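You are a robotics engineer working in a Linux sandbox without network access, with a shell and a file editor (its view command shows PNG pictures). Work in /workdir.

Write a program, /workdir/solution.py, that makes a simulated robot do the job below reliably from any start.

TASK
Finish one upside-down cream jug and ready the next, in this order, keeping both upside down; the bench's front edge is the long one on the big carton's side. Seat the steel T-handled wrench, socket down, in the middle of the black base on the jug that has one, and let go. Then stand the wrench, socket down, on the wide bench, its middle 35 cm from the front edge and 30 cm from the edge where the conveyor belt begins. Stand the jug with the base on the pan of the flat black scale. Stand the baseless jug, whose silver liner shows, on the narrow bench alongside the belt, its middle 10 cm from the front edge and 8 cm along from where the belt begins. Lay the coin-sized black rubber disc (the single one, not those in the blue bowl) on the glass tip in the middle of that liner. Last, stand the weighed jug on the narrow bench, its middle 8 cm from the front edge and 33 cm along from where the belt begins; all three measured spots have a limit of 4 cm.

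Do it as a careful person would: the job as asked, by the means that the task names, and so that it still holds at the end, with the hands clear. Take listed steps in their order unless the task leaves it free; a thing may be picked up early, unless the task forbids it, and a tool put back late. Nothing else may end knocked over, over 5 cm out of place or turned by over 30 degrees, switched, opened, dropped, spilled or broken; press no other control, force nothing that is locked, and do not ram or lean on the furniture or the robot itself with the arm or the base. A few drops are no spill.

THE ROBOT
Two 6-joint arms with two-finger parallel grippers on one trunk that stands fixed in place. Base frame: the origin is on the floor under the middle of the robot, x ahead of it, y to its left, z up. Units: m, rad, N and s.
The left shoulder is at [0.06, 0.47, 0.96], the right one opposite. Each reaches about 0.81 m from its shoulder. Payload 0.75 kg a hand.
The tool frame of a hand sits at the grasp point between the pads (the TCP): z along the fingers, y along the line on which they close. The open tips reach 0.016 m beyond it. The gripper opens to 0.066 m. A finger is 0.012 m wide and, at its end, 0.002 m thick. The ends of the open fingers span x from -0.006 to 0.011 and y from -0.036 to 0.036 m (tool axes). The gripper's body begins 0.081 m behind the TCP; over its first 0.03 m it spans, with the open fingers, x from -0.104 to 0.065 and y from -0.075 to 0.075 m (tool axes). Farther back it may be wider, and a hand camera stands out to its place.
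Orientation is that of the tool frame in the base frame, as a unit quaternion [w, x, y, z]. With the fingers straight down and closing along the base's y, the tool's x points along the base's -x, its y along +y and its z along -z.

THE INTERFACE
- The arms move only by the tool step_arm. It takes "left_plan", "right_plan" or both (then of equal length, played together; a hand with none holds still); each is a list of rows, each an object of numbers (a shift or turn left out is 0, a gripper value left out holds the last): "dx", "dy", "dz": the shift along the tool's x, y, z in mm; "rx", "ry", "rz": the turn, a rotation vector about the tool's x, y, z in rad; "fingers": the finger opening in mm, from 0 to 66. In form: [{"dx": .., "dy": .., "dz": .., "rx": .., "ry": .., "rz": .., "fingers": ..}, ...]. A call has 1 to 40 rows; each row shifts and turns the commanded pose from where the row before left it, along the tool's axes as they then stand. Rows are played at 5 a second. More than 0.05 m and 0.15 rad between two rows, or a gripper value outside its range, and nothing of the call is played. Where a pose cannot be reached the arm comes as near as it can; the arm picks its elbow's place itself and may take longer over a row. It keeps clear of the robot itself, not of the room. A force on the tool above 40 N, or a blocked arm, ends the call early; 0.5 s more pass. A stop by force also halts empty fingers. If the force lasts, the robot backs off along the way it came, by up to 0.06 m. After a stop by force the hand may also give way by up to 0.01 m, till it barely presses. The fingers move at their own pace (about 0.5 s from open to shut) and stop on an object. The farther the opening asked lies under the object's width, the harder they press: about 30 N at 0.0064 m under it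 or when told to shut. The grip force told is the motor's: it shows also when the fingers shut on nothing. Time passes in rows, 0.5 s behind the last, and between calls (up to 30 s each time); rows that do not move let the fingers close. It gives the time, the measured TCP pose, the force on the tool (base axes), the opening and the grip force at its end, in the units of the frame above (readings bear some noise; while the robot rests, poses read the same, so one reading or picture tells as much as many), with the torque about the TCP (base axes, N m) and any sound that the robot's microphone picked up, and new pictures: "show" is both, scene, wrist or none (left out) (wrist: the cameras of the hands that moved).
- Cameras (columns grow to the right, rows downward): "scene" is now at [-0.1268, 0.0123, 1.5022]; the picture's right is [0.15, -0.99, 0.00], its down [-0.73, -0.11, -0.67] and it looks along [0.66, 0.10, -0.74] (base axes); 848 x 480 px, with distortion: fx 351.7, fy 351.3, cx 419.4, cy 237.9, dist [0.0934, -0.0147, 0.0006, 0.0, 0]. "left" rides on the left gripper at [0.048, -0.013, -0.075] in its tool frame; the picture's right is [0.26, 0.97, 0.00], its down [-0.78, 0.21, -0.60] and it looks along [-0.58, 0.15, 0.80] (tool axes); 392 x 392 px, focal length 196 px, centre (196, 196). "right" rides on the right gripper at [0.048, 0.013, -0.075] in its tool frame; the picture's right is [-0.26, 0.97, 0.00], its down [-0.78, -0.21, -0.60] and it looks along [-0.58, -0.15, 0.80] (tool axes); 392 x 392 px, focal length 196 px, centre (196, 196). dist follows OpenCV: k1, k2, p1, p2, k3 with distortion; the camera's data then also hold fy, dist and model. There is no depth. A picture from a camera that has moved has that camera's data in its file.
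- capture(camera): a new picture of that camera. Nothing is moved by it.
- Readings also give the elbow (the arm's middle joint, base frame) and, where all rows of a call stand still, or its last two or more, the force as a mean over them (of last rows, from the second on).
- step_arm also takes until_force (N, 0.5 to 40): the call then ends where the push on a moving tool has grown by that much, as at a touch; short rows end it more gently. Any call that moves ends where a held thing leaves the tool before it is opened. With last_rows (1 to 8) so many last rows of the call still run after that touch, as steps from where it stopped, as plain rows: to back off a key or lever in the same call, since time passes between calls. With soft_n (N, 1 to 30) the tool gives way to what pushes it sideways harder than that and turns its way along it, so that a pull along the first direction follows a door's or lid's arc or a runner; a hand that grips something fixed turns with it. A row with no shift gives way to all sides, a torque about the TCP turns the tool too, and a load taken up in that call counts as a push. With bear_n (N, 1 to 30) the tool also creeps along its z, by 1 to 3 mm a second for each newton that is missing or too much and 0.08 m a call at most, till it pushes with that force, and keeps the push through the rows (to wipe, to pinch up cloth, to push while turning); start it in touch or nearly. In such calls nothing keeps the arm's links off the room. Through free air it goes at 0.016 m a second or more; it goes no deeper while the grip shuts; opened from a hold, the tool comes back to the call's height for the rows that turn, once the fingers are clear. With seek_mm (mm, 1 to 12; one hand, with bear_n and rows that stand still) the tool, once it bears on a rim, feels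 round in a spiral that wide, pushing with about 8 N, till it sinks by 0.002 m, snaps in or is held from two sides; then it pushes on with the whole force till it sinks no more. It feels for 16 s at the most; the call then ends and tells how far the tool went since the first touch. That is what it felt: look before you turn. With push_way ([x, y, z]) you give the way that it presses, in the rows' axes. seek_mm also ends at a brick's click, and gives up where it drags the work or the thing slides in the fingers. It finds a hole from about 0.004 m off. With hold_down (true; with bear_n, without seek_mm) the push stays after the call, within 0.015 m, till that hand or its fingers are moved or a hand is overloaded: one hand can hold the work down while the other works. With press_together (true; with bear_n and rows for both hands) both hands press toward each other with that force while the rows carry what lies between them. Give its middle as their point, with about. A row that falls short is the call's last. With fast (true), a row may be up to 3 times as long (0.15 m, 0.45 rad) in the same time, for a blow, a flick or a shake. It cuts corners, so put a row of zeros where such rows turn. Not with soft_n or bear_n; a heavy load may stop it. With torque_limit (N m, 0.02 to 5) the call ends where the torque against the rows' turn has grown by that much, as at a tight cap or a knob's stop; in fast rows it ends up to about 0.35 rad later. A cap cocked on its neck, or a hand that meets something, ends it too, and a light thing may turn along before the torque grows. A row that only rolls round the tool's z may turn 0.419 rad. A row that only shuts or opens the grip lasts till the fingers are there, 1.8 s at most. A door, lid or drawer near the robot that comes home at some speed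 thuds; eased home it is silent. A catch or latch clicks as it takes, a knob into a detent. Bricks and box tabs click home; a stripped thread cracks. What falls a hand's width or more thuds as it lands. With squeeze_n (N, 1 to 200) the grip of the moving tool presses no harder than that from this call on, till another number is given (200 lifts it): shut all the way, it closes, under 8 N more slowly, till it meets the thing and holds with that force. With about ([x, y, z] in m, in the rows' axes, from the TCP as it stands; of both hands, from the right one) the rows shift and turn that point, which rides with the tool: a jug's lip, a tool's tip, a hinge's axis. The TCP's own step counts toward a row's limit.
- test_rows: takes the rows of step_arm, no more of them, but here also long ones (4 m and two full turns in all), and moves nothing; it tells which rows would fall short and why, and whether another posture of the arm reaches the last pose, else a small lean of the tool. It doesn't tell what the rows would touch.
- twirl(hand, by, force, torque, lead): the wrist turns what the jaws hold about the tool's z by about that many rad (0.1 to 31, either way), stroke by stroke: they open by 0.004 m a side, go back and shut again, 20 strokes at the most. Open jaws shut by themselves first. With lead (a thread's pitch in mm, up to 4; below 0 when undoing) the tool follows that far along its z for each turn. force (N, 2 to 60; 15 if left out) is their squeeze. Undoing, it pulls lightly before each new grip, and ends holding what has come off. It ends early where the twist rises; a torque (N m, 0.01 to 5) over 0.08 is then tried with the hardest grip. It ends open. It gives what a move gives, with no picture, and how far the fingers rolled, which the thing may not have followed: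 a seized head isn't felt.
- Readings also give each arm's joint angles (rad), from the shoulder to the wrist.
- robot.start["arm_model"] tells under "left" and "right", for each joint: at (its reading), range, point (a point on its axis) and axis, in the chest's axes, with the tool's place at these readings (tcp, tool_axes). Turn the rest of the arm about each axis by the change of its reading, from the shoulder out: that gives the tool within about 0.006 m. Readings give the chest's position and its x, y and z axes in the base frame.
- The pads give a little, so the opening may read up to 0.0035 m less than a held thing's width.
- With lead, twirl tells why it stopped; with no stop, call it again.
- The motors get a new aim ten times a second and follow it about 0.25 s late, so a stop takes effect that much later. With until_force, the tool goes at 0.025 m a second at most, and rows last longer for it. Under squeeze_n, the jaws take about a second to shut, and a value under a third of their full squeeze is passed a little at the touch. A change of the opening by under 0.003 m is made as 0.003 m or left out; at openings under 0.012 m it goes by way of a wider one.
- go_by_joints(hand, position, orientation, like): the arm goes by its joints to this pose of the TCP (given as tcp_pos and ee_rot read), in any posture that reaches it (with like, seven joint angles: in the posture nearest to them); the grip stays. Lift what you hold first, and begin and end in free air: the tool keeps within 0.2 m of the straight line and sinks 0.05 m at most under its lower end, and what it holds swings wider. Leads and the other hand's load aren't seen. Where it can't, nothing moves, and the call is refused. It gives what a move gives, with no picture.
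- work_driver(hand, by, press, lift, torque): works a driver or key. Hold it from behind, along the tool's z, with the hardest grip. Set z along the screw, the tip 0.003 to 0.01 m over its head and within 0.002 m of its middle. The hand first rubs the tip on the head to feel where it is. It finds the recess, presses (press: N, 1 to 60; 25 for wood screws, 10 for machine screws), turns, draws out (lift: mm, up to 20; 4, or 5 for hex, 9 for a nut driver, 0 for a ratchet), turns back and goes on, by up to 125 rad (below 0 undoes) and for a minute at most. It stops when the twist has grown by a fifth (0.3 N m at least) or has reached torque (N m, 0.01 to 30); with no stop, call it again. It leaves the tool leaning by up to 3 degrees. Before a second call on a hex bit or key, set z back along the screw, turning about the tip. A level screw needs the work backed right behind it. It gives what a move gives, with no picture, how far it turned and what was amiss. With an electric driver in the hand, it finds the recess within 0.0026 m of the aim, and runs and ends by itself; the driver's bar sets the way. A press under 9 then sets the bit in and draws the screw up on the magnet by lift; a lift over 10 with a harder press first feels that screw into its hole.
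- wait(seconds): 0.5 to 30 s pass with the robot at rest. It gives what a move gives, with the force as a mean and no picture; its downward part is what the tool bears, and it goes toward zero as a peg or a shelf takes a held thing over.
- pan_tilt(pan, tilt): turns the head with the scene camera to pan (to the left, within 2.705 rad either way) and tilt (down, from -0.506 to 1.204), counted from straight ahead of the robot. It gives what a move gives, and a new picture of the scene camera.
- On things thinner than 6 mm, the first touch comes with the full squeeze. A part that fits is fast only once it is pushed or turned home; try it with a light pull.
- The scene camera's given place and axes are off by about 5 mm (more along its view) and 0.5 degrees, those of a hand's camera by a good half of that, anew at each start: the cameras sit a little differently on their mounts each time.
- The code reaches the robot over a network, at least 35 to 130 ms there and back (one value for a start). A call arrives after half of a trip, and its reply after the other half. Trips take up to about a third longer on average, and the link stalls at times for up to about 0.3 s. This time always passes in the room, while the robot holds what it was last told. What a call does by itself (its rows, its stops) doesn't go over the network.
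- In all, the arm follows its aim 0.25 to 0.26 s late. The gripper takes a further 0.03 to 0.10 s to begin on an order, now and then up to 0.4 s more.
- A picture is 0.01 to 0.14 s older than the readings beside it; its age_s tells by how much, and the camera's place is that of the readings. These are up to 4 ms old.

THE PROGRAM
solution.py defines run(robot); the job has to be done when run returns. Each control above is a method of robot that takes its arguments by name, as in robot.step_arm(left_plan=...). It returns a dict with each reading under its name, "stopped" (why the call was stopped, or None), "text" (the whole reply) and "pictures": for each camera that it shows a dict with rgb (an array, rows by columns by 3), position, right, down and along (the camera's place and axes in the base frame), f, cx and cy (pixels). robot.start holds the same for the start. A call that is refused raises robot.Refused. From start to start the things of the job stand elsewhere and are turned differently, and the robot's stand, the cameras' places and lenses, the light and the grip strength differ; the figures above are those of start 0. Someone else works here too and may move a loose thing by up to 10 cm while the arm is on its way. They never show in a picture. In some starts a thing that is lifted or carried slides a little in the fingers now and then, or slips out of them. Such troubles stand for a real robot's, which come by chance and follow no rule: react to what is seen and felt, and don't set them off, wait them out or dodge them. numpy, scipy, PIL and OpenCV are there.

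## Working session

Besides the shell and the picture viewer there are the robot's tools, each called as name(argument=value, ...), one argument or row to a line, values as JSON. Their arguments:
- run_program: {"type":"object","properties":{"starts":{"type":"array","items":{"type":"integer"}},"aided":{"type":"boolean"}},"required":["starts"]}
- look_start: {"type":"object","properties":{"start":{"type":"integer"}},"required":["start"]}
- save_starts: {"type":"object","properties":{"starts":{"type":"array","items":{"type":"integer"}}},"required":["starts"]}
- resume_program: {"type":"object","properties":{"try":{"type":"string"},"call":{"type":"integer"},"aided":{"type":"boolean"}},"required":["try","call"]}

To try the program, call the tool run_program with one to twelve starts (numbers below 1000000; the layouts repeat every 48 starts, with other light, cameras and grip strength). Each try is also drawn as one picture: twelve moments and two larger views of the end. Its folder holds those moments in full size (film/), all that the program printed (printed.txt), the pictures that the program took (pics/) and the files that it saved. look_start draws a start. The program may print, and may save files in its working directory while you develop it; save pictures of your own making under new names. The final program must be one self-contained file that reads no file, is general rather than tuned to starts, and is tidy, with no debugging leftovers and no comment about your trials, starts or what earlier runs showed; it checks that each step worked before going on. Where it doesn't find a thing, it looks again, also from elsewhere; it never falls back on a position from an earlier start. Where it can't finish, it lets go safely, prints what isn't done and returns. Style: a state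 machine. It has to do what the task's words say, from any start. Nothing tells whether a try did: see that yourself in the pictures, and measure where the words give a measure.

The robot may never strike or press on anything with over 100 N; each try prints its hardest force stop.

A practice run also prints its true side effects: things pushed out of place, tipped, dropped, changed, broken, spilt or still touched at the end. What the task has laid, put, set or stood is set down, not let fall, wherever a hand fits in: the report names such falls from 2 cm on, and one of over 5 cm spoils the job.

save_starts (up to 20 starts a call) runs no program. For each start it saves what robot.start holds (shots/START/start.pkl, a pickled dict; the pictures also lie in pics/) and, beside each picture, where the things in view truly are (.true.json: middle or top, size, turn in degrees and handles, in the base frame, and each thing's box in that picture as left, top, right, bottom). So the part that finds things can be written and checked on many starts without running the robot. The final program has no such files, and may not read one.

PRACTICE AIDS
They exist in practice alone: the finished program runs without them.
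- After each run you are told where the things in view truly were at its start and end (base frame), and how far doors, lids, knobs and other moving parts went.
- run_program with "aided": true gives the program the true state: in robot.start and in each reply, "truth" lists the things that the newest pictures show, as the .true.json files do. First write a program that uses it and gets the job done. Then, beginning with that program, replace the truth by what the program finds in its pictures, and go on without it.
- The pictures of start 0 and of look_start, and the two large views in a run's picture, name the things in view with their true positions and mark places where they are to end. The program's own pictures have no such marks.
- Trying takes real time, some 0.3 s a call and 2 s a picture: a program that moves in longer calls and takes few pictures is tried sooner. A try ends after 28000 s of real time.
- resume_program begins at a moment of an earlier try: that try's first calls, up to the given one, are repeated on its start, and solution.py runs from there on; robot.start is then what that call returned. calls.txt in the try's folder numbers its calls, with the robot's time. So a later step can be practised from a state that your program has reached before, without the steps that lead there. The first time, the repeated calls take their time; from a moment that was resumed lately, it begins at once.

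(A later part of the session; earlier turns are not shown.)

```bash
cd /workdir && cat src/p6*.py
```

```text
# ---------------------------------------------------------------- the job

SPOTS = {"wrench": (0.35, 0.30), "baseless": (0.10, -0.08), "based": (0.08, -0.33)}
SPOT_LIMIT, HEAD_ERROR = 0.04, 0.008
SPARE_SPOTS = grid([0.07, 0.15, 0.23], np.linspace(-0.33, 0.15, 7))
SEAT_LIMITS = {"wrench": (0.004, 0.003, 0.09), "disc": (0.003, 0.0025, 0.15)}    # aside, too high, leaning
MOST_TRIES, MOST_NUDGES = 14, 3


class Job(Cell):
    """Each state looks whether its step is done. If so it names the next state, else it acts and looks again."""

    STEPS = {
        "prepare": "getting ready",
        "seat_wrench": "seating the wrench in the base",
        "stand_wrench": "standing the wrench on the wide bench",
        "weigh_jug": "standing the jug with the base on the scale",
        "stand_baseless": "standing the baseless jug on the narrow bench",
        "lay_disc": "laying the disc on the glass tip",
        "stand_weighed": "standing the weighed jug on the narrow bench",
        "look_over": "making sure that all still stands",
    }

    def __init__(self, robot):
        super().__init__(robot)
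        self.weighed, self.nudges = False, 0
        self.slants = cycle([0.0, 0.7, -0.7])    # so that looks at the same thing differ

    def run(self):
        state, tries = "prepare", dict.fromkeys(self.STEPS, 0)
        while state in self.STEPS and tries[state] < MOST_TRIES:
            tries[state] += 1
            try:
                if any(arm.load for arm in self.arms.values()):
                    raise Trouble("a hand is not free")
                state = getattr(self, state)()
                if not tries.get(state):
                    self.tried_holds.clear()
            except Trouble as trouble:
                print(f"Trouble while {self.STEPS[state]}: {trouble}.")
                tries[state] += 2 * isinstance(trouble, Lost)
                self.let_go()
        if state == "done":
            print("The job is done.")
        else:
            self.give_up()
            print("Not done: " + "; ".join(list(self.STEPS.values())[list(self.STEPS).index(state):]) + ".")

    # ---- the states

    def prepare(self):
        for arm in self.arms.values():
            if not arm.mount:
                arm.reset()
                self.calibrate(arm)
                self.park(but=self.arms["right"] if arm.hand == "left" else None)
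        return "seat_wrench"

    def seat_wrench(self):
        if self.is_seated("wrench"):
            return "stand_wrench"
        self.survey("based", "wrench")
        jug, wrench = self.things["based"], self.things["wrench"]
        seats = [jug @ upright(BasedJug.SEAT * UP, np.pi / 4 + k * np.pi / 2) for k in range(4)]
        goals = [(seat, 0.3 * abs(wrap(seat.yaw() - wrench.yaw())) + self.onward_strain(seat)) for seat in seats]
        arm, seat = self.fetch("wrench", goals, 0.03)
        self.persist(self.insert, arm, jug.inverse() @ seat)
        return "seat_wrench"

    def stand_wrench(self):
        if self.on_jug("wrench") and "wrench" not in self.riding:
            self.inspect("wrench", afresh=True)
        self.survey("wrench")
        if self.stands_on("wrench", self.spot_of("wrench")):
            return "weigh_jug"
        self.move_to("wrench", self.spot_of("wrench"), 0.028)
        return "stand_wrench"

    def weigh_jug(self):
        if not self.weighed:
            self.survey("based", "scale")
            self.weighed = self.stands_on("based", self.pan())
        if self.weighed:
            return "stand_baseless"
        self.move_to("based", self.pan(), 0.04, [self.spot_of("baseless").p])
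        return "weigh_jug"

    def stand_baseless(self):
        self.survey("baseless")
        if self.stands_on("baseless", self.spot_of("baseless")):
            return "lay_disc"
        later = self.spot_of("based").p
        self.move_to("baseless", self.spot_of("baseless"), 0.022, [later, later + 0.07 * LEFT])
        return "stand_baseless"

    def lay_disc(self):
        if self.is_seated("disc"):
            return "stand_weighed"
        self.nudges += 1
        if "disc" in self.riding and self.nudges <= MOST_NUDGES and self.nudge_disc():
            return "lay_disc"
        self.nudges = 0
        self.survey("baseless", "disc")
        jug = self.things["baseless"]
        goals = [(upright(jug.put(BaselessJug.SEAT * UP), yaw), 0.2 * abs(yaw)) for yaw in ALL_ROUND]
        arm, seat = self.fetch("disc", goals, 0.03)
        self.lay(arm, jug.inverse() @ seat)
        return "lay_disc"

    def stand_weighed(self):
        self.survey("based")
        if self.stands_on("based", self.spot_of("based")):
            return "look_over"
        self.move_to("based", self.spot_of("based"), 0.02)
        return "stand_weighed"

    def look_over(self):
        self.survey(*SPOTS)
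        for name, state in zip(SPOTS, ("stand_wrench", "stand_baseless", "stand_weighed")):
            if not self.stands_on(name, self.spot_of(name), slack=HEAD_ERROR):
                return state
        return "done"

    # ---- where things belong

    def spot_of(self, name):
        return self.bench @ upright((*SPOTS[name], 0.0))

    def middle_of(self, name, place):
        """The point of a thing that belongs over the place: on the pan, that is the jug's axis."""
        return SHAPES[name].middle if place.p[2] < BENCH_HEIGHT + 0.005 else np.zeros(3)

    def stands_on(self, name, place, slack=0.0):
        miss = self.things[name].put(self.middle_of(name, place)) - place.p
        return length(miss[:2]) < SPOT_LIMIT - HEAD_ERROR - length(SHAPES[name].middle) + slack and abs(miss[2]) < 0.05

    def goals(self, name, start, place, later=()):
        """The poses that put a thing on a place, with their costs in turning, crowding and blocking later places."""
        shape, goals = SHAPES[name], []
        is_jug = isinstance(shape, Jug)
        for by in np.linspace(-1.8, 1.8, 19) if is_jug else ALL_ROUND:
            goal = upright(place.p, start.yaw() + by) @ upright(-self.middle_of(name, place))
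            way = [upright(start.p + (goal.p - start.p) * s, start.yaw() + by * s) for s in (0.25, 0.5, 0.75)] * is_jug
            room = min(self.clearance(pose.put(shape.skin()) + 0.045 * UP, name) for pose in [*way, goal])
            blocking = sum(max(0.13 - length((goal.put(0.13 * AHEAD) - point)[:2]), 0) for point in later)
            if room > 0.002:
                goals.append((goal, (0.6 if is_jug else 0.1) * abs(by) + 150 * max(0.025 - room, 0) + 20 * blocking))
        return goals

    def spare_goals(self, name, start):
        """The poses on free bench at which a thing may be left for a while, with their costs."""
        goals = []
        for inward, along in SPARE_SPOTS:
            place = self.bench @ upright((inward, along, 0.0))
            room = self.clearance(place.p + np.outer([0.2], UP), name)
            free = self.clearance(place.put(SHAPES[name].skin()) + 0.005 * UP, name) > 0.012
            if free and ("scale" in self.things or inward < 0.1) and length(place.p - start.p) > 0.05:
                goals += [(goal, cost + 60 * max(0.12 - room, 0) + 4 * abs(along))
                          for goal, cost in self.goals(name, start, place)]
        return goals

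    def onward_strain(self, seat):
        """How hard it would be for the left hand to take the wrench from this seat."""
        return min(6.0, *(self.arms["left"].strain(seat @ hold.tool) + hold.cost for hold in HOLDS["wrench"]))

    # ---- moving them

    def fetch(self, name, goals, height):
        """Takes and lifts a thing so that it can go to one of the goals; gives the arm and that goal."""
        choice = self.choose(name, goals)
        chosen = choice or self.choose(name, self.spare_goals(name, self.things[name]))
        if not chosen:
            self.false_leads += [(name, self.things[name])] * 2 * (name == "disc")
            raise Trouble(f"no hand can take the {name} where it has to go")
        arm, hold, goal = chosen
        self.take(arm, name, hold)
        self.lift(arm, height)
        if not choice:
            self.carry(arm, goal)
            raise Trouble(f"the {name} had to be set down elsewhere for a better hold")
        return arm, goal

    def move_to(self, name, place, height, later=()):
        goals = self.goals(name, self.things[name], place, later)
        arm, goal = self.fetch(name, goals, height)
        self.persist(self.carry, arm, [*self.easiest(arm, goals), goal][0])

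    def easiest(self, arm, goals):
        """The goals at which this hand can best leave its load, as that now sits in the fingers."""
        name, now = arm.load.name, arm.joints()
        costs = [(cost + self.placing_cost(arm, self.holding(arm, goal.shifted(arm.offset)), name, now), goal)
                 for goal, cost in goals]
        return leading([(-cost, goal) for cost, goal in costs if cost < np.inf], 3)

    def persist(self, action, arm, target):
        """Tries an action with a load again while that is still held, after a new look at the things."""
        for _ in range(2):
            try:
                return action(arm, target)
            except Trouble as trouble:
                if not arm.holds():
                    raise
                print(f"Trouble with the {arm.load.name}: {trouble}.")
                self.lift_clear(arm)
                if action != self.carry:
                    self.survey(JUG_OF[arm.load.name])
        return action(arm, target)

    def compare(self, arm, seat, extent=0.004):
        """Measures the load and its jug in one picture; gives the seat's pose, and the load's in the seat's frame."""
        view = arm.look()
        self.check_load(arm, view)
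        if arm.load.is_askew:
            raise Trouble(f"the {arm.load.name} sits askew in the fingers")
        seat = self.measure(arm, JUG_OF[arm.load.name], extent, view) @ seat
        return seat, seat.inverse() @ arm.tool() @ arm.load.pose

    def steer(self, arm, seat, height, speed=0.04):
        """Moves the load to a height over its seat, which is given in the jug's frame."""
        jug = self.things[JUG_OF[arm.load.name]].shifted(arm.offset)
        arm.move(self.holding(arm, jug @ seat @ upright(height * UP)), speed=speed)

    def hover(self, arm, seat, lip):
        """Steers the load by the camera till it hangs true over its seat's lip; gives the way on to the seat."""
        self.steer(arm, seat, lip + 0.007)
        for _ in range(10):
            place, miss = self.compare(arm, seat)
            way = place.R @ -miss.p
            if length(way[:2]) > 0.005 or not 0.002 < miss.p[2] - lip < 0.014 or length(turn_of(miss.R)) > 0.035:
                self.steer(arm, seat, lip + 0.007)
            elif length(way[:2]) > 0.001:
                arm.inch(way * [1, 1, 0])
            else:
                return way
        raise Trouble(f"the {arm.load.name} does not come to rest over its seat")

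    def offer(self, arm, seat, lip):
        """Lowers the load into its seat till it is held up; gives the height that it then has over the seat."""
        way = self.hover(arm, seat, lip)
        bottom = arm.tool().p[2] + way[2]
        arm.inch(way + 0.002 * UP, lip - 0.001)
        return arm.tool().p[2] - bottom

    def insert(self, arm, seat):
        """Steers the held wrench into the base, each attempt a little beside the last, and lets it go."""
        over = self.holding(arm, self.things["based"].shifted(arm.offset) @ seat @ upright(0.045 * UP))
        self.travel(arm, over.shifted(over.R @ [-0.012, 0.05 * SIDE[arm.hand], 0.0]), then=over)
        self.compare(arm, seat, 0.04)
        self.steer(arm, seat, 0.03, speed=0.06)
        self.compare(arm, seat, 0.012)
        for attempt in range(5):
            self.offer(arm, seat @ upright(0.0007 * np.sqrt(attempt) * heading(2.4 * attempt)), BasedJug.LIP)
            miss = self.compare(arm, seat)[1]
            if miss.p[2] + Wrench.OUTER * length(miss.tilt()) < BasedJug.LIP - 0.003:
                arm.touch_down(0.004, 0.012)
                return self.release(arm)
            arm.rise(0.01)
        raise Trouble("the wrench does not go into the base")

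    def lay(self, arm, seat):
        """Steers the held disc onto the glass tip, which looks a little nearer than it is, and lets it go."""
        jug = self.things["baseless"].shifted(arm.offset)
        tool = self.holding(arm, jug @ seat)
        seat = seat.shifted(-0.0006 * unit(jug.R.T @ tool.R[:, 0] * [1, 1, 0]))
        self.travel(arm, tool.shifted(0.06 * UP), then=tool)
        self.compare(arm, seat, 0.04)
        self.steer(arm, seat, 0.04, speed=0.06)
        self.compare(arm, seat, 0.012)
        self.steer(arm, seat, 0.025)
        for _ in range(3):
            if self.offer(arm, seat, BaselessJug.LIP) < BaselessJug.LIP + 0.001:
                return self.release(arm)
        raise Trouble("the disc does not come down on the tip")

    def nudge_disc(self):
        """Pushes a disc that leans on the glass tip home, by shutting the fingers part way along its slope."""
        lying = self.riding["disc"]
        aside, downhill = length(lying.p[:2]), unit(lying.R[:, 2] * [1, 1, 0])
        if aside > Disc.RADIUS or length(lying.tilt()) < 0.2:
            return False
        self.riding["disc"] = upright(BaselessJug.SEAT * UP - 0.002 * (downhill + UP), bearing(downhill))
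        self.things["disc"] = self.things["baseless"] @ self.riding["disc"]
        holds = [hold._replace(opening=min(hold.opening + 2 * aside, WIDE_OPEN))
                 for hold in HOLDS["disc"] if abs(hold.tool.R[0, 1]) > 0.99]
        choice = self.choose("disc", [(self.things["disc"], 0.0)], holds)
        if choice:
            arm, hold, _ = choice
            self.approach(arm, "disc", hold)
            arm.grip(0.028, hold.force)
            self.withdraw(arm, hold.opening)
        return bool(choice)

    def inspect(self, name, afresh):
        """Looks how a thing lies on its jug, from where the hand is or afresh; gives its pose in the seat's frame."""
        under, height = JUG_OF[name], SHAPES[JUG_OF[name]].SEAT * UP
        self.riding.pop(name, None)
        if afresh:
            self.survey(under)
        point = self.things[under].put(height)
        arm = min(self.arms.values(), key=lambda arm: length((arm.shoulder if afresh else arm.tool().p) - point))
        if afresh:
            above = fingers_down(point, bearing(point - arm.shoulder) + next(self.slants), 0.2)
            self.travel(arm, self.vantage(arm, above, point + arm.offset, 0.18 if name == "disc" else 0.21))
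        with suppress(Trouble):
            view = arm.look()
            jug = self.measure(arm, under, 0.04 if afresh else 0.012, view)
            seat = upright(jug.put(height), self.things[name].yaw())
            seen = find_resting(view, SHAPES[name], seat)
            if seen.share > 0.6 and seen.count > 35:
                self.riding[name], self.things[name] = jug.inverse() @ seen.pose, seen.pose.shifted(-arm.offset)
                return seat.inverse() @ seen.pose
        return None

    def is_seated(self, name):
        """Whether a thing lies in its seat; where the first look leaves doubt, a second one decides."""
        for afresh in (False, True):
            miss = self.on_jug(name) and self.inspect(name, afresh)
            if miss:
                worst = np.max(np.array([length(miss.p[:2]), miss.p[2], length(miss.tilt())]) / SEAT_LIMITS[name])
                if worst < 1:
                    self.riding[name] = upright(self.riding[name].p - miss.p[2] * UP, self.riding[name].yaw())
                if not 1 <= worst < 2:
                    return worst < 1
        return False

    def let_go(self):
        """Sets down what a hand still holds on free bench, and frees the hands."""
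        self.riding.clear()
        for arm in self.arms.values():
            if arm.holds() and self.is_stranded(arm):
                with suppress(Trouble):
                    self.set_down(arm, 0.08)
            if arm.holds():
                self.lift_clear(arm)
            for goal in self.refuges(arm) if arm.holds() else ():
                if arm.holds():
                    with suppress(Trouble):
                        self.carry(arm, goal)
            with suppress(Trouble):
                if arm.load and not arm.holds():
                    self.unload(arm)
                if not arm.load and arm.tool().p[2] < HIGH:
                    arm.grip(max(arm.width(), 0.04))
                    arm.move(backed(arm.tool(), 0.05), speed=0.06)
                    arm.reset()

    def is_stranded(self, arm):
        """Whether the load hangs low over free bench, too far out to be carried off."""
        pose = (arm.tool() @ arm.load.pose).shifted(-arm.offset)
        below = upright((*pose.p[:2], BENCH_HEIGHT), pose.yaw())
        return (arm.is_overdrawn(arm.joints()) and pose.p[2] < BENCH_HEIGHT + 0.08
                and self.clearance(below.put(arm.load.shape.skin())) > 0.005)

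    def refuges(self, arm):
        """The best poses at which this hand can leave its load."""
        name, origin = arm.load.name, arm.load.origin.shifted(-arm.offset)
        now = (arm.tool() @ arm.load.pose).shifted(-arm.offset)
        goals = self.spare_goals(name, now)
        if name == "wrench":
            goals += self.goals(name, now, self.spot_of(name))
        if origin.p[2] < BENCH_HEIGHT + 0.05:
            goals.append((upright(origin.p, origin.yaw()), -5.0))
        return self.easiest(arm, goals)

    def give_up(self):
        """Lowers what could not be put aside where it is, and takes the hands away."""
        for arm in self.arms.values():
            if arm.holds():
                with suppress(Trouble):
                    self.set_down(arm, 0.4)
        with suppress(Trouble):
            self.park()


def run(robot):
    Job(robot).run()
```

```bash
cd /workdir && cat src/p2*.py && cat dev/seen.py && cat dev/exp_early.py
```

```text
# ---------------------------------------------------------------- seeing

def camera_of(picture):
    u, _, vt = np.linalg.svd(np.array([picture["right"], picture["down"], picture["along"]], float).T)
    return Pose(np.array(picture["position"], float), u @ vt)


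class View:
    """A picture with its camera, whose axes are the picture's right, its down and the line of sight."""

    def __init__(self, picture, pose=None):
        self.pose = pose or camera_of(picture)
        self.focal = np.array([picture["f"], picture.get("fy", picture["f"])], float)
        self.centre = np.array([picture["cx"], picture["cy"]], float) - 0.5
        self.distortion = np.array(picture.get("dist", np.zeros(5)), float)
        self.rgb = picture["rgb"]
        self.image = np.log(cv2.GaussianBlur(picture["rgb"].astype(np.float32), (0, 0), 0.7) + 12)
        soft = cv2.GaussianBlur(self.image, (0, 0), 1.1)
        self.slopes = [cv2.Sobel(soft, cv2.CV_32F, *way, scale=0.125) for way in ((1, 0), (0, 1))]
        self.free = np.pad(np.ones(np.subtract(self.image.shape[:2], 6), np.uint8), 3)

    def project(self, points):
        q = self.pose.local(points)
        depth = np.maximum(q[..., 2], 1e-3)
        x, y = q[..., 0] / depth, q[..., 1] / depth
        if self.distortion.any():
            k1, k2, p1, p2, k3 = self.distortion
            r2 = np.minimum(x * x + y * y, 3.0)
            g = 1 + r2 * (k1 + r2 * (k2 + r2 * k3))
            x, y = x * g + 2 * p1 * x * y + p2 * (r2 + 2 * x * x), y * g + p1 * (r2 + 2 * y * y) + 2 * p2 * x * y
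        return np.stack([x, y], -1) * self.focal + self.centre

    def sample(self, image, pixels):
        flat = np.clip(pixels, -1e4, 1e4).astype(np.float32).reshape(-1, 2)
        side = int(np.sqrt(len(flat))) + 1
        sheet = np.pad(flat, ((0, side * side - len(flat)), (0, 0))).reshape(side, side, 2)
        values = cv2.remap(image, sheet, None, cv2.INTER_LINEAR).reshape((-1,) + image.shape[2:])
        return values[:len(flat)].reshape(pixels.shape[:-1] + image.shape[2:])

    def sees(self, pixels):
        return self.sample(self.free, pixels) > 0

    def colours(self, points):
        """Logarithms of red, green and blue at those of the points that are in view."""
        pixels = self.project(points)
        return self.sample(self.image, pixels)[self.sees(pixels)]

    def colour(self, points):
        values = self.colours(points)
        return np.median(values, 0) if len(values) else np.full(3, np.nan)

    def hide(self, points):
        """Takes the hull of the points out of the part of the picture that is looked at."""
        points = points[self.pose.local(points)[:, 2] > 0.004]
        if len(points) > 2:
            hull = cv2.convexHull(np.clip(self.project(points), -3000, 3000).round().astype(np.int32))
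            cv2.fillPoly(self.free, [hull], 0)
            cv2.polylines(self.free, [hull], True, 0, 4)

    def without(self, *things):
        """This view less what the given (shape, pose) pairs cover."""
        view = copy(self)
        view.free = self.free.copy()
        for shape, pose in things:
            for points in shape.hulls(pose.local(self.pose.p)):
                view.hide(pose.put(points))
        return view

    def lay(self, rows, pose):
        """Pixels of an outline, and its outward normals in the picture."""
        points = pose.put(rows[:, :3])
        pixels = self.project(points)
        along = self.project(points + 1e-4 * rows[:, 3:6] @ pose.R.T) - pixels
        outward = self.project(points + 1e-4 * rows[:, 6:9] @ pose.R.T) - pixels
        normals = unit(along[:, ::-1] * [1, -1])
        return pixels, normals * np.where((normals * outward).sum(1) < 0, -1, 1)[:, None]

    def match(self, rows, pose, shifts):
        """For each shift of the pose, a score for the outline's points lying on slopes of their kind."""
        normals = self.lay(rows, pose)[1]
        pixels = self.project(pose.put(rows[:, :3]) + shifts[:, None])
        right, down = (self.sample(slope, pixels) for slope in self.slopes)
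        across = step_of(right * normals[:, :1] + down * normals[:, 1:], rows[:, 9:])
        along = step_of(right * normals[:, 1:] - down * normals[:, :1], rows[:, 9:])
        return ((np.clip((across - np.abs(along)) / 0.04, -0.3, 1) - 0.25) * self.sees(pixels)).sum(1)

    def edges(self, pixels, normals, contrast, reach):
        """How far along each normal the best edge of its kind lies, and how much it is to be trusted."""
        steps = np.arange(-reach - 1, reach + 1.01, 0.5)
        at = pixels[:, None] + normals[:, None] * steps[:, None]
        values, seen = self.sample(self.image, at), self.sees(at)
        slope = step_of(values[:, 2:] - values[:, :-2], contrast[:, None]) * (seen[:, 2:] & seen[:, :-2])
        before, here, after, offsets = slope[:, :-2], slope[:, 1:-1], slope[:, 2:], steps[2:-2]
        peaks = np.where((here >= after) & (here > before) & seen[:, 4:] & seen[:, :-4], np.maximum(here, 0), 0)
        best = np.argmax(np.sqrt(peaks) * (1 - 0.5 * (offsets / reach) ** 2), 1)
        a, b, c, peak = (part[np.arange(len(pixels)), best] for part in (before, here, after, peaks))
        between = np.clip(0.25 * (a - c) / np.minimum(a - 2 * b + c, -1e-6), -0.5, 0.5)
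        return offsets[best] + between, np.clip(peak / 0.04 - 0.5, 0, 1) * self.sees(pixels)


def step_of(change, contrast):
    """The size of a change of colour, counted with its sign where a kind of contrast is expected."""
    signed, size = np.einsum("...i,...i", change, contrast), np.sqrt(np.einsum("...i,...i", change, change))
    return np.where(contrast.any(-1), signed, 0.5 * size)


class Sighting(NamedTuple):
    pose: Pose
    share: float    # of the outline in view that lies on edges
    count: int      # points of the outline that lie on edges

    def merit(self):
        """Points on edges count for a sighting, the other points in view against it."""
        return self.count * (1.6 - 0.6 / max(self.share, 0.01))

    def or_better(self, *others):
        """This sighting, unless one of the others is clearly better."""
        best = max(others, key=Sighting.merit)
        return best if best.merit() > self.merit() + max(0.08 * self.merit(), 2) else self


def leading(scored, count):
    return [item for _, item in sorted(scored, key=lambda pair: -pair[0])[:count]]


def fit(view, shape, pose, spread, expected=None, reaches=(6, 4, 2.5, 2, 1.5)):
    """Moves the pose till the outline lies on the picture's edges.

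    spread: how far it may lie from the expected pose, as shifts of the shape's top and as turns."""
    expected, spread, top = expected or pose, np.array(spread, float), shape.top * UP
    for reach in reaches:
        rows = shape.outline(pose.local(view.pose.p))
        pixels, normals = view.lay(rows, pose)
        offsets, trust = view.edges(pixels, normals, rows[:, 9:], reach)
        targets = pixels + normals * offsets[:, None]
        for _ in range(3):
            points, pivot = pose.put(rows[:, :3]), pose.put(top)
            pixels = view.project(points)
            miss = ((targets - pixels) * normals).sum(1)
            pull = np.stack([((view.project(points + 1e-5 * e) - pixels) * normals).sum(1) * 1e5 for e in np.eye(3)], 1)
            J = np.hstack([pull, np.cross(points - pivot, pull)]) * spread
            weight = trust / (1 + (miss / max(0.5, reach / 4)) ** 2)
            off = np.r_[pivot - expected.put(top), turn_of(pose.R @ expected.R.T)] / spread
            step = spread * np.linalg.solve(J.T @ (J * weight[:, None]) + np.eye(6), J.T @ (weight * miss) - off)
            pose = pose.turned(step[3:], pivot).shifted(step[:3])
    count = int(((trust > 0.5) & (np.abs(miss) < 0.9)).sum())
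    return Sighting(pose, count / max(view.sees(pixels).sum(), 1), count)


def search(view, shape, near, extent, turns, most):
    """The poses that suit the picture best: up to extent (x, y, z) from near, turned by one of the turns."""
    step = max(2.5 * length(near.put(shape.top * UP) - view.pose.p) / view.focal[0], min(extent[0], 0.04) / 18)
    tiles = np.ceil(np.array(extent[:2]) / 0.04).astype(int)
    half = np.r_[extent[:2] / tiles, extent[2]]
    counts = (half / [step, step, 2 * step] + 0.5).astype(int)
    shifts = grid(*[np.arange(-n, n + 1) * h / max(n, 1) for h, n in zip(half, counts)])
    rough = []
    for middle in grid(*[h * np.arange(1 - n, n, 2) for h, n in zip(half, (*tiles, 1))]):
        pose = near.shifted(middle)
        scores = view.match(shape.outline(pose.local(view.pose.p), turning_part=False), pose, shifts)
        rough.append((scores.max(), pose, scores))
    found, is_round = [], len(shape.round_outline(AHEAD + UP)) > 0
    for best, pose, scores in sorted(rough, key=lambda tile: -tile[0])[:2 * most if is_round else None]:
        good = np.argsort(-scores)[:12 if is_round else None]
        for angle in turns:
            turned = pose @ upright(np.zeros(3), angle)
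            rows = shape.outline(turned.local(view.pose.p), round_part=False)
            total = scores[good] + view.match(rows, turned, shifts[good])
            found.append((total.max(), turned.shifted(shifts[good[total.argmax()]])))
    poses = []
    for pose in leading(found, None):
        if len(poses) < most and all(length(pose.p - other.p) > 3 * step or abs(wrap(pose.yaw() - other.yaw())) > 0.5
                                     for other in poses):
            poses.append(pose)
    return poses


def find(view, shape, near, extent, spread, swing=0.12, most=3, sway=0.0):
    """The best sighting up to extent from near, turned by up to swing and tilted by up to sway; or None."""
    swing, found = min(swing, shape.symmetry / 2), []
    turns = np.linspace(-swing, swing, 2 * int(swing / (0.04 if swing < 0.5 else 0.09)) + 1)
    for tilt in grid([0, -sway, sway], [0, -sway, sway], [0])[:9 if sway else 1]:
        for pose in search(view, shape, near.turned(tilt, near.put(shape.top * UP)), np.array(extent), turns, most):
            seen = fit(view, shape, pose, spread, Pose(np.r_[pose.p[:2], near.p[2]], pose.R))
            if (seen.share >= shape.least_share and seen.count >= shape.least_count
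                    and (extent[0] < 0.02 or shape.has_colour(view, seen.pose))):
                found.append(seen)
        if any(seen.share > 0.8 for seen in found):
            break
    return max(found, key=Sighting.merit, default=None)


def refit(view, shape, seen, guesses, shifts, spread, reaches):
    """The sighting, or a clearly better one that starts from a shifted guess, or from a turn about its axis."""
    tried = []
    for pose in guesses:
        scores = view.match(shape.outline(pose.local(view.pose.p), turning_part=False), pose, shifts)
        tried.append((scores.max(), pose.shifted(shifts[scores.argmax()])))
    seen = seen.or_better(*[fit(view, shape, pose, spread, reaches=reaches) for pose in leading(tried, 8)])
    spun = [seen.pose @ upright(np.zeros(3), by) for by in np.linspace(-0.24, 0.24, 8)] if shape.symmetry else []
    return seen.or_better(seen, *[fit(view, shape, pose, spread, reaches=(3, 2, 1.5)) for pose in spun])


def find_held(view, shape, tool, last):
    """The best sighting of a thing that may have slid or swung between the pads since its last pose."""
    is_disc = isinstance(shape, Disc)
    spread = [0.0015] * 3 + [0.03] * 3 if is_disc else [0.004] * 3 + [0.06, 0.06, 0.015]
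    unmoved, best = fit(view, shape, last, [1e-6] * 6, reaches=(1.5,)), fit(view, shape, last, spread)
    if best.share < 0.8:
        shifts = grid(np.linspace(-1, 1, 21), [-0.13, 0, 0.13], np.linspace(-0.4, 1, 12)) * shape.slide @ tool.R.T
        level = unit(np.cross(tool.R[:, 1], UP))
        guesses = [last.turned(by * tool.R[:, 1] + roll * level, last.p if is_disc else tool.p)
                   for by, roll in grid(shape.swings, np.linspace(-0.12, 0.12, 5))]
        best = refit(view, shape, best, guesses, shifts, spread, (3, 2, 1.5) if is_disc else (6, 4, 2.5, 2, 1.5))
    return unmoved.or_better(best)


def find_resting(view, shape, seat):
    """The best sighting of a thing that lies in its seat, or beside it and leaning."""
    spread, reaches = [0.003, 0.003, 0.003, 0.06, 0.06, 0.04], (3, 2.5, 2, 1.5)
    best = fit(view, shape, seat, spread, reaches=reaches)
    shifts = grid(*[np.linspace(-0.012, 0.012, 17)] * 2, [0.0, 0.004, 0.008])
    if best.share < 0.88:
        best = refit(view, shape.in_seat(), best, [seat @ pose for pose in shape.leans()], shifts, spread, reaches)
    if best.share < 0.75:
        far = refit(view, shape, best, [seat @ pose for pose in shape.strays()], shifts - 0.004 * UP, spread, reaches)
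        best = far if far.share > shape.least_share + 0.1 else best
    return best._replace(pose=seat @ shape.rested(seat.inverse() @ best.pose, seat.local(view.pose.p)))


def find_fingers(pictures, stated, opening):
    """How the dark fingers lie if their hand's camera sits as stated, from the brightest pixels of its pictures."""
    view = View(dict(pictures[0], rgb=np.max([picture["rgb"] for picture in pictures], 0)), stated)
    fingers, home = Fingers(opening), upright(np.zeros(3))
    rows, shifts = fingers.turning_outline(None), grid(*[np.arange(-10, 11) / 1000] * 3)
    rows = rows[rows[:, 2] > 0.0]
    grey, normals = cv2.GaussianBlur(view.image.mean(2), (0, 0), 1.3), view.lay(rows, home)[1]
    pixels = view.project(rows[:, :3] + shifts[:, None])
    outside = np.minimum(view.sample(grey, pixels + 2 * normals), view.sample(grey, pixels + 6 * normals))
    rough = home.shifted(shifts[(outside - view.sample(grey, pixels - 2 * normals)).sum(1).argmax()])
    return fit(view, fingers, rough, [0.003] * 3 + [0.005] * 3, home, reaches=(3, 2.5, 2))
import sys,glob; sys.path.insert(0,'/workdir/dev')
from job import *; import rec, draw; from mont import mont
np.set_printoptions(linewidth=200,suppress=True,precision=1)
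def sights(run,shape=None):
    L=rec.load('/workdir/runs/'+run,notes=True); calls=[x for x in L if x[0]!='note']; out=[]
    for n,k,r in L:
        if n=='note' and k['tag']=='see' and (shape is None or k['shape'] in shape):
            r=calls[k['n']][2]; h=[c for c in r['pictures'] if c!='scene'][0]
            k=dict(k,run=run,hand=h,pic=r['pictures'][h],truth=r.get('truth'),reply=r); out.append(k)
    return out
def view_of(k):
    v=View(k['pic'],Pose(*k['cam'])); v.free=np.unpackbits(k['free'])[:392*392].reshape(392,392); return v
def pose_of(k): return Pose(*(k['seen'][0] if k['seen'] else k['near']))
def crop(v,things,point,half,k=4,g=.7):
    im=draw.overlay(v,things,k,g); c=((v.project(point)+.5)*k).astype(int); h=half*k
    return np.pad(im,((h,h),(h,h),(0,0)))[max(c[1],0):max(c[1],0)+2*h,max(c[0],0):max(c[0],0)+2*h].copy()
import sys; sys.path.insert(0,'/workdir/dev')
import job, stub
def run(robot):
    job.MOST_TRIES=4; job.Job.weigh_jug=lambda s:'done'; job.Job.give_up=lambda s:None
    stub.run(robot)
```

```bash
cd /workdir && grep -v ' S \|by_joints' runs/051_start34/out.txt | cut -c1-200 | tail -70; ls runs/051_start34 runs/050_start34; cat runs/050_start34/printed.txt
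```

```text
  #9 fingers 2 0.97 [-2.  -4.8  1.8]
  #6-9 calibrate [ 50.2  17.5 -75. ] cpu 0.1
#10 seat_wrench t=16.2 socket w [ 388. -288.  756.] y-136 t0 z0.72; based va [383. -98. 841.] y78 t0 z0.72; baseless [522. 144. 841.] y-3 t0 z0.72; rubber t [ 380. -210.  724.] y-90 t0 z0.72
  #10-10 is_seated False true [  10.2 -165.5 -244. ] t0 dyaw 11.0 cpu 0.0
  #11-11 choose right z [0.19, 0.16, -0.97] p [ 395.5 -286.6  781.9] q [ 26.8  20.5 124.2   9.6  21.7 -22.9] dyaw -8 q [48.8 13.9 79.4 -4.1 72.9 16.7] cpu 0.1
  #13 find H Wrench 0.84/179 [ 391.2 -296.6  715.7] yaw 44.3 tilt [-2.8 -1.9] d [-3.9 -4.9 -4.4]
  #15 find H Wrench 0.83/281 [ 384.1 -284.8  720.1] yaw 44.9 tilt [0.5 1.4] d [1.1 1.2 3.2]
  #11-20 take w 7.3 off [-7.6  3.4  0.2] skew [-3.2 -0.4  0.8] held-nominal [ 0.7 -0.1  0.6] cpu 0.3
  #22 held H Wrench 0.71/134 [ 382.7 -285.7  750.3] yaw 44.3 tilt [-0.2  1.9] d [0.7 1.3 0.7]
  #21-22 check_load w 7.3 socket w [ 386. -288.  786.] y-137 t0 z0.749 cpu 2.3
  #25 held H Wrench 0.78/148 [ 409.6 -154.1 1012. ] yaw 34.4 tilt [1.2 0.1] d [-0.6 -0.5 -0.2]
  #25-25 check_load w 7.3 socket w [ 408. -156. 1047.] y-146 t0 z1.011 cpu 2.3
  #25 find H BasedJug 0.93/113 [ 377.8 -115.2  720.9] yaw 77.0 tilt [1.2 0.5] d [ 5.6 -1.9  0.7]
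  #24-25 compare est [ 29.3 -32.6  48.2] [-0.3 -0.3  2.3] true [ 30.2 -33.5  47. ] t0 dyaw 1.0 cpu 2.9
  #27 held H Wrench 0.76/145 [ 379.6 -123.2  991.3] yaw 32.4 tilt [-0.1  0.1] d [ 0. -0.  0.]
  #27-27 check_load w 7.3 socket w [ 378. -124. 1027.] y-148 t1 z0.989 cpu 2.4
  #27 find H BasedJug 0.92/102 [ 385.1 -123.6  721.3] yaw 77.0 tilt [-0.3 -1.1] d [-0.5  0.6  1.4]
  #26-27 compare est [-0.2 -1.2 26.1] [0.9 0.9 0.4] true [ 0.2 -1.5 27. ] t1 dyaw -1.0 cpu 2.5
  #29 held H Wrench 0.77/146 [ 378.5 -121.1  980.1] yaw 32.2 tilt [-0.   0.5] d [-0. -0.  0.]
  #29-29 check_load w 7.3 socket w [ 378. -122. 1015.] y-148 t0 z0.979 cpu 2.2
  #29 find H BasedJug 0.94/112 [ 379.1 -121.7  721.1] yaw 77.1 tilt [-0.  -0.1] d [-0.1  0.1 -0.1]
  #28-29 compare est [ 0.1  0.4 15. ] [0.4 0.6 0.1] true [ 0.2  0.5 15. ] t0 dyaw -1.0 cpu 2.2
  #29-37 inch [ -0.1  -0.4 -13. ] lead [ 2.3 11.5 -1.8 -2.7 -3.3  6.2] cpu 0.0
  #38 held H Wrench 0.79/150 [ 378.5 -121.6  967.3] yaw 32.1 tilt [-1.1  1.4] d [-0.  0.  0.]
  #38-38 check_load w 7.3 socket w [ 378. -122. 1002.] y-148 t2 z0.963 cpu 2.3
  #38 find H BasedJug 0.91/108 [ 379.4 -121.9  721.2] yaw 77.1 tilt [-0.1 -0.2] d [ 0.2 -0.   0.1]
  #37-38 compare est [-0.1 -0.1  2.1] [-0.   1.9  0. ] true [0.2 0.5 2. ] t2 dyaw -1.0 cpu 2.3
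  #38-41 touch_down True lag [1.5 0.4 0.7] F [5.2, 6.6, 13.6] cpu 0.0
#45 seat_wrench t=82.4 socket w [ 378. -121. 1000.] y-148 t0 z0.964; based va [383. -98. 841.] y78 t0 z0.72; baseless [522. 144. 841.] y-3 t0 z0.72; rubber t [ 380. -210.  724.] y-90 t0 z0.72
  #46 find H BasedJug 0.92/111 [ 378.1 -121.1  721.3] yaw 77.1 tilt [0.1 0. ] d [-0.1 -0.2  0.1]
  #46 rest H Wrench 0.87/275 [ 378.4 -120.4  965.1] yaw 30.9 tilt [-0.1  1.1] d [ 1.4  1.2 -0.2]
  #45-46 is_seated True true [0.2 1.5 0. ] t0 dyaw -1.0 cpu 0.9
#46 stand_wrench t=83.2 socket w [ 378. -121. 1000.] y-148 t0 z0.964; based va [383. -98. 841.] y78 t0 z0.72; baseless [522. 144. 841.] y-3 t0 z0.72; rubber t [ 380. -210.  724.] y-90 t0 z0.72
  #48-48 choose left z [0.38, -0.9, -0.22] p [ 431.7  -99.5 1028.5] q [ 52.7  32.3  79.2 -60.3 -16.5 147.8] dyaw 60 q [  6.   52.6 100.1  -1.7 -50.1  92.7] cpu 0.1
  #52 find H WrenchedJug 0.68/206 [398.2 -97.7 705.3] yaw 78.3 tilt [ 3.1 -0.6] d [ 14.   11.2 -15.1]
  #56 find H WrenchedJug NONE near [ 394.5 -115.8  711.4] 
Trouble while standing the wrench on the wide bench: the based is not where it was.
#56 let_go t=105.8 
  #56 REFUSED step_arm 66.10000000000001 is not a number from 0 to 66
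  #56 STOP stretch 0.455 step_arm was refused: 66.10000000000001 is not a number from 0 to 66
#56 stand_wrench t=105.8 socket w [ 378. -121. 1000.] y-148 t0 z0.964; based va [383. -98. 841.] y78 t0 z0.72; baseless [522. 144. 841.] y-3 t0 z0.72; rubber t [ 380. -210.  724.] y-90 t0 z0.72
  #60 find H BasedJug 0.89/108 [ 372.9 -127.2  720.8] yaw 76.7 tilt [-0.7  0.9] d [-1.3 -2.9 -0.6]
  #60 rest H Wrench 0.87/262 [ 376.9 -122.9  963.9] yaw 30.8 tilt [-1.1  1.6] d [ 0.   1.1 -1. ]
  #62-62 choose left z [0.62, -0.75, -0.22] p [ 339.8 -155.4 1029.4] q [  71.8   34.4   77.    64.2  -23.  -149.9] dyaw 15 q [  7.4  53.8 100.3 -33.3 -57.5 -79.4] cpu 0.1
  #66 find H WrenchedJug 0.56/132 [357.7 -84.3 701.7] yaw 68.6 tilt [7.8 4.1] d [-19.6  -1.5 -12.6]
  #70 find H WrenchedJug NONE near [ 382.1 -131.3  720.5] 
Trouble while standing the wrench on the wide bench: the based is not where it was.
#70 let_go t=142.6 
  #70 REFUSED step_arm 66.10000000000001 is not a number from 0 to 66
  #70 STOP stretch 0.466 step_arm was refused: 66.10000000000001 is not a number from 0 to 66
#70 stand_wrench t=142.6 socket w [ 378. -121. 1000.] y-148 t0 z0.964; based va [383. -98. 841.] y78 t0 z0.72; baseless [522. 144. 841.] y-3 t0 z0.72; rubber t [ 380. -210.  724.] y-90 t0 z0.72
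  #75 find H BasedJug 0.92/97 [ 369.6 -135.3  717.3] yaw 68.1 tilt [-1.7  1.3] d [-3.1 -4.8 -3.8]
  #75 rest H Wrench 0.83/263 [ 375.5 -126.9  961.4] yaw 31.3 tilt [-2.8  2.1] d [-0.7  0.  -0.4]
  #77-77 choose left z [0.51, -0.84, -0.19] p [ 426.6  -92.8 1025.2] q [ 56.5  31.7  86.5  -3.5 -23.3  94.4] dyaw 60 q [ 10.9  55.4 100.6  15.2 -60.   82.1] cpu 0.1
  #81 find H WrenchedJug NONE near [ 382.1 -131.7  720.5] 
Trouble while standing the wrench on the wide bench: the based is not where it was.
#81 let_go t=174.8 
  #81 REFUSED step_arm 66.10000000000001 is not a number from 0 to 66
  #81 STOP stretch 0.347 step_arm was refused: 66.10000000000001 is not a number from 0 to 66
#81 stand_wrench t=174.8 socket w [ 378. -121. 1000.] y-148 t0 z0.964; based va [383. -98. 841.] y78 t0 z0.72; baseless [522. 144. 841.] y-3 t0 z0.72; rubber t [ 380. -210.  724.] y-90 t0 z0.72
  #87 find H BasedJug 0.85/94 [ 402.1 -124.1  723.1] yaw 70.5 tilt [-0.3 -3.4] d [9.1 0.8 5. ]
  #87 rest H Wrench 0.88/251 [ 387.7 -122.1  966.6] yaw 29.9 tilt [-1.  -2.7] d [4.9 1.2 1.3]
  #89-89 choose left z [0.47, -0.86, -0.19] p [ 433.6  -94.  1031.9] q [ 54.5  32.1  84.4 -17.6 -22.7 101.9] dyaw 60 q [  9.   55.5 100.3   8.7 -59.3  84.7] cpu 0.1
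  #93 find H WrenchedJug NONE near [ 382.2 -131.5  720.5] 
Trouble while standing the wrench on the wide bench: the based is not where it was.
#93 let_go t=204.0 
  #93 REFUSED step_arm 66.10000000000001 is not a number from 0 to 66
  #93 STOP stretch 0.349 step_arm was refused: 66.10000000000001 is not a number from 0 to 66
Not done: standing the wrench on the wide bench; standing the jug with the base on the scale; standing the baseless jug on the narrow bench; laying the disc on the glass tip; standing the weighed jug 
calls 93 clock 204.0
runs/050_start34:
calls.txt
film
film.png
pics
printed.txt
solution.py

runs/051_start34:
calls.txt
film
film.png
job.py
log.pkl
out.txt
ov
pics
printed.txt
solution.py
Trouble while standing the wrench on the wide bench: the based is not where it was.
Trouble while standing the wrench on the wide bench: the based is not where it was.
Trouble while standing the wrench on the wide bench: the based is not where it was.
Trouble while standing the wrench on the wide bench: the based is not where it was.
Trouble while standing the wrench on the wide bench: the based is not where it was.
Trouble while standing the wrench on the wide bench: the based is not where it was.
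Trouble while standing the wrench on the wide bench: the based is not where it was.
Trouble while standing the wrench on the wide bench: the based is not where it was.
Trouble while standing the wrench on the wide bench: the based is not where it was.
Trouble while standing the wrench on the wide bench: the based is not where it was.
Trouble while standing the wrench on the wide bench: the based is not where it was.
The job is done.
```

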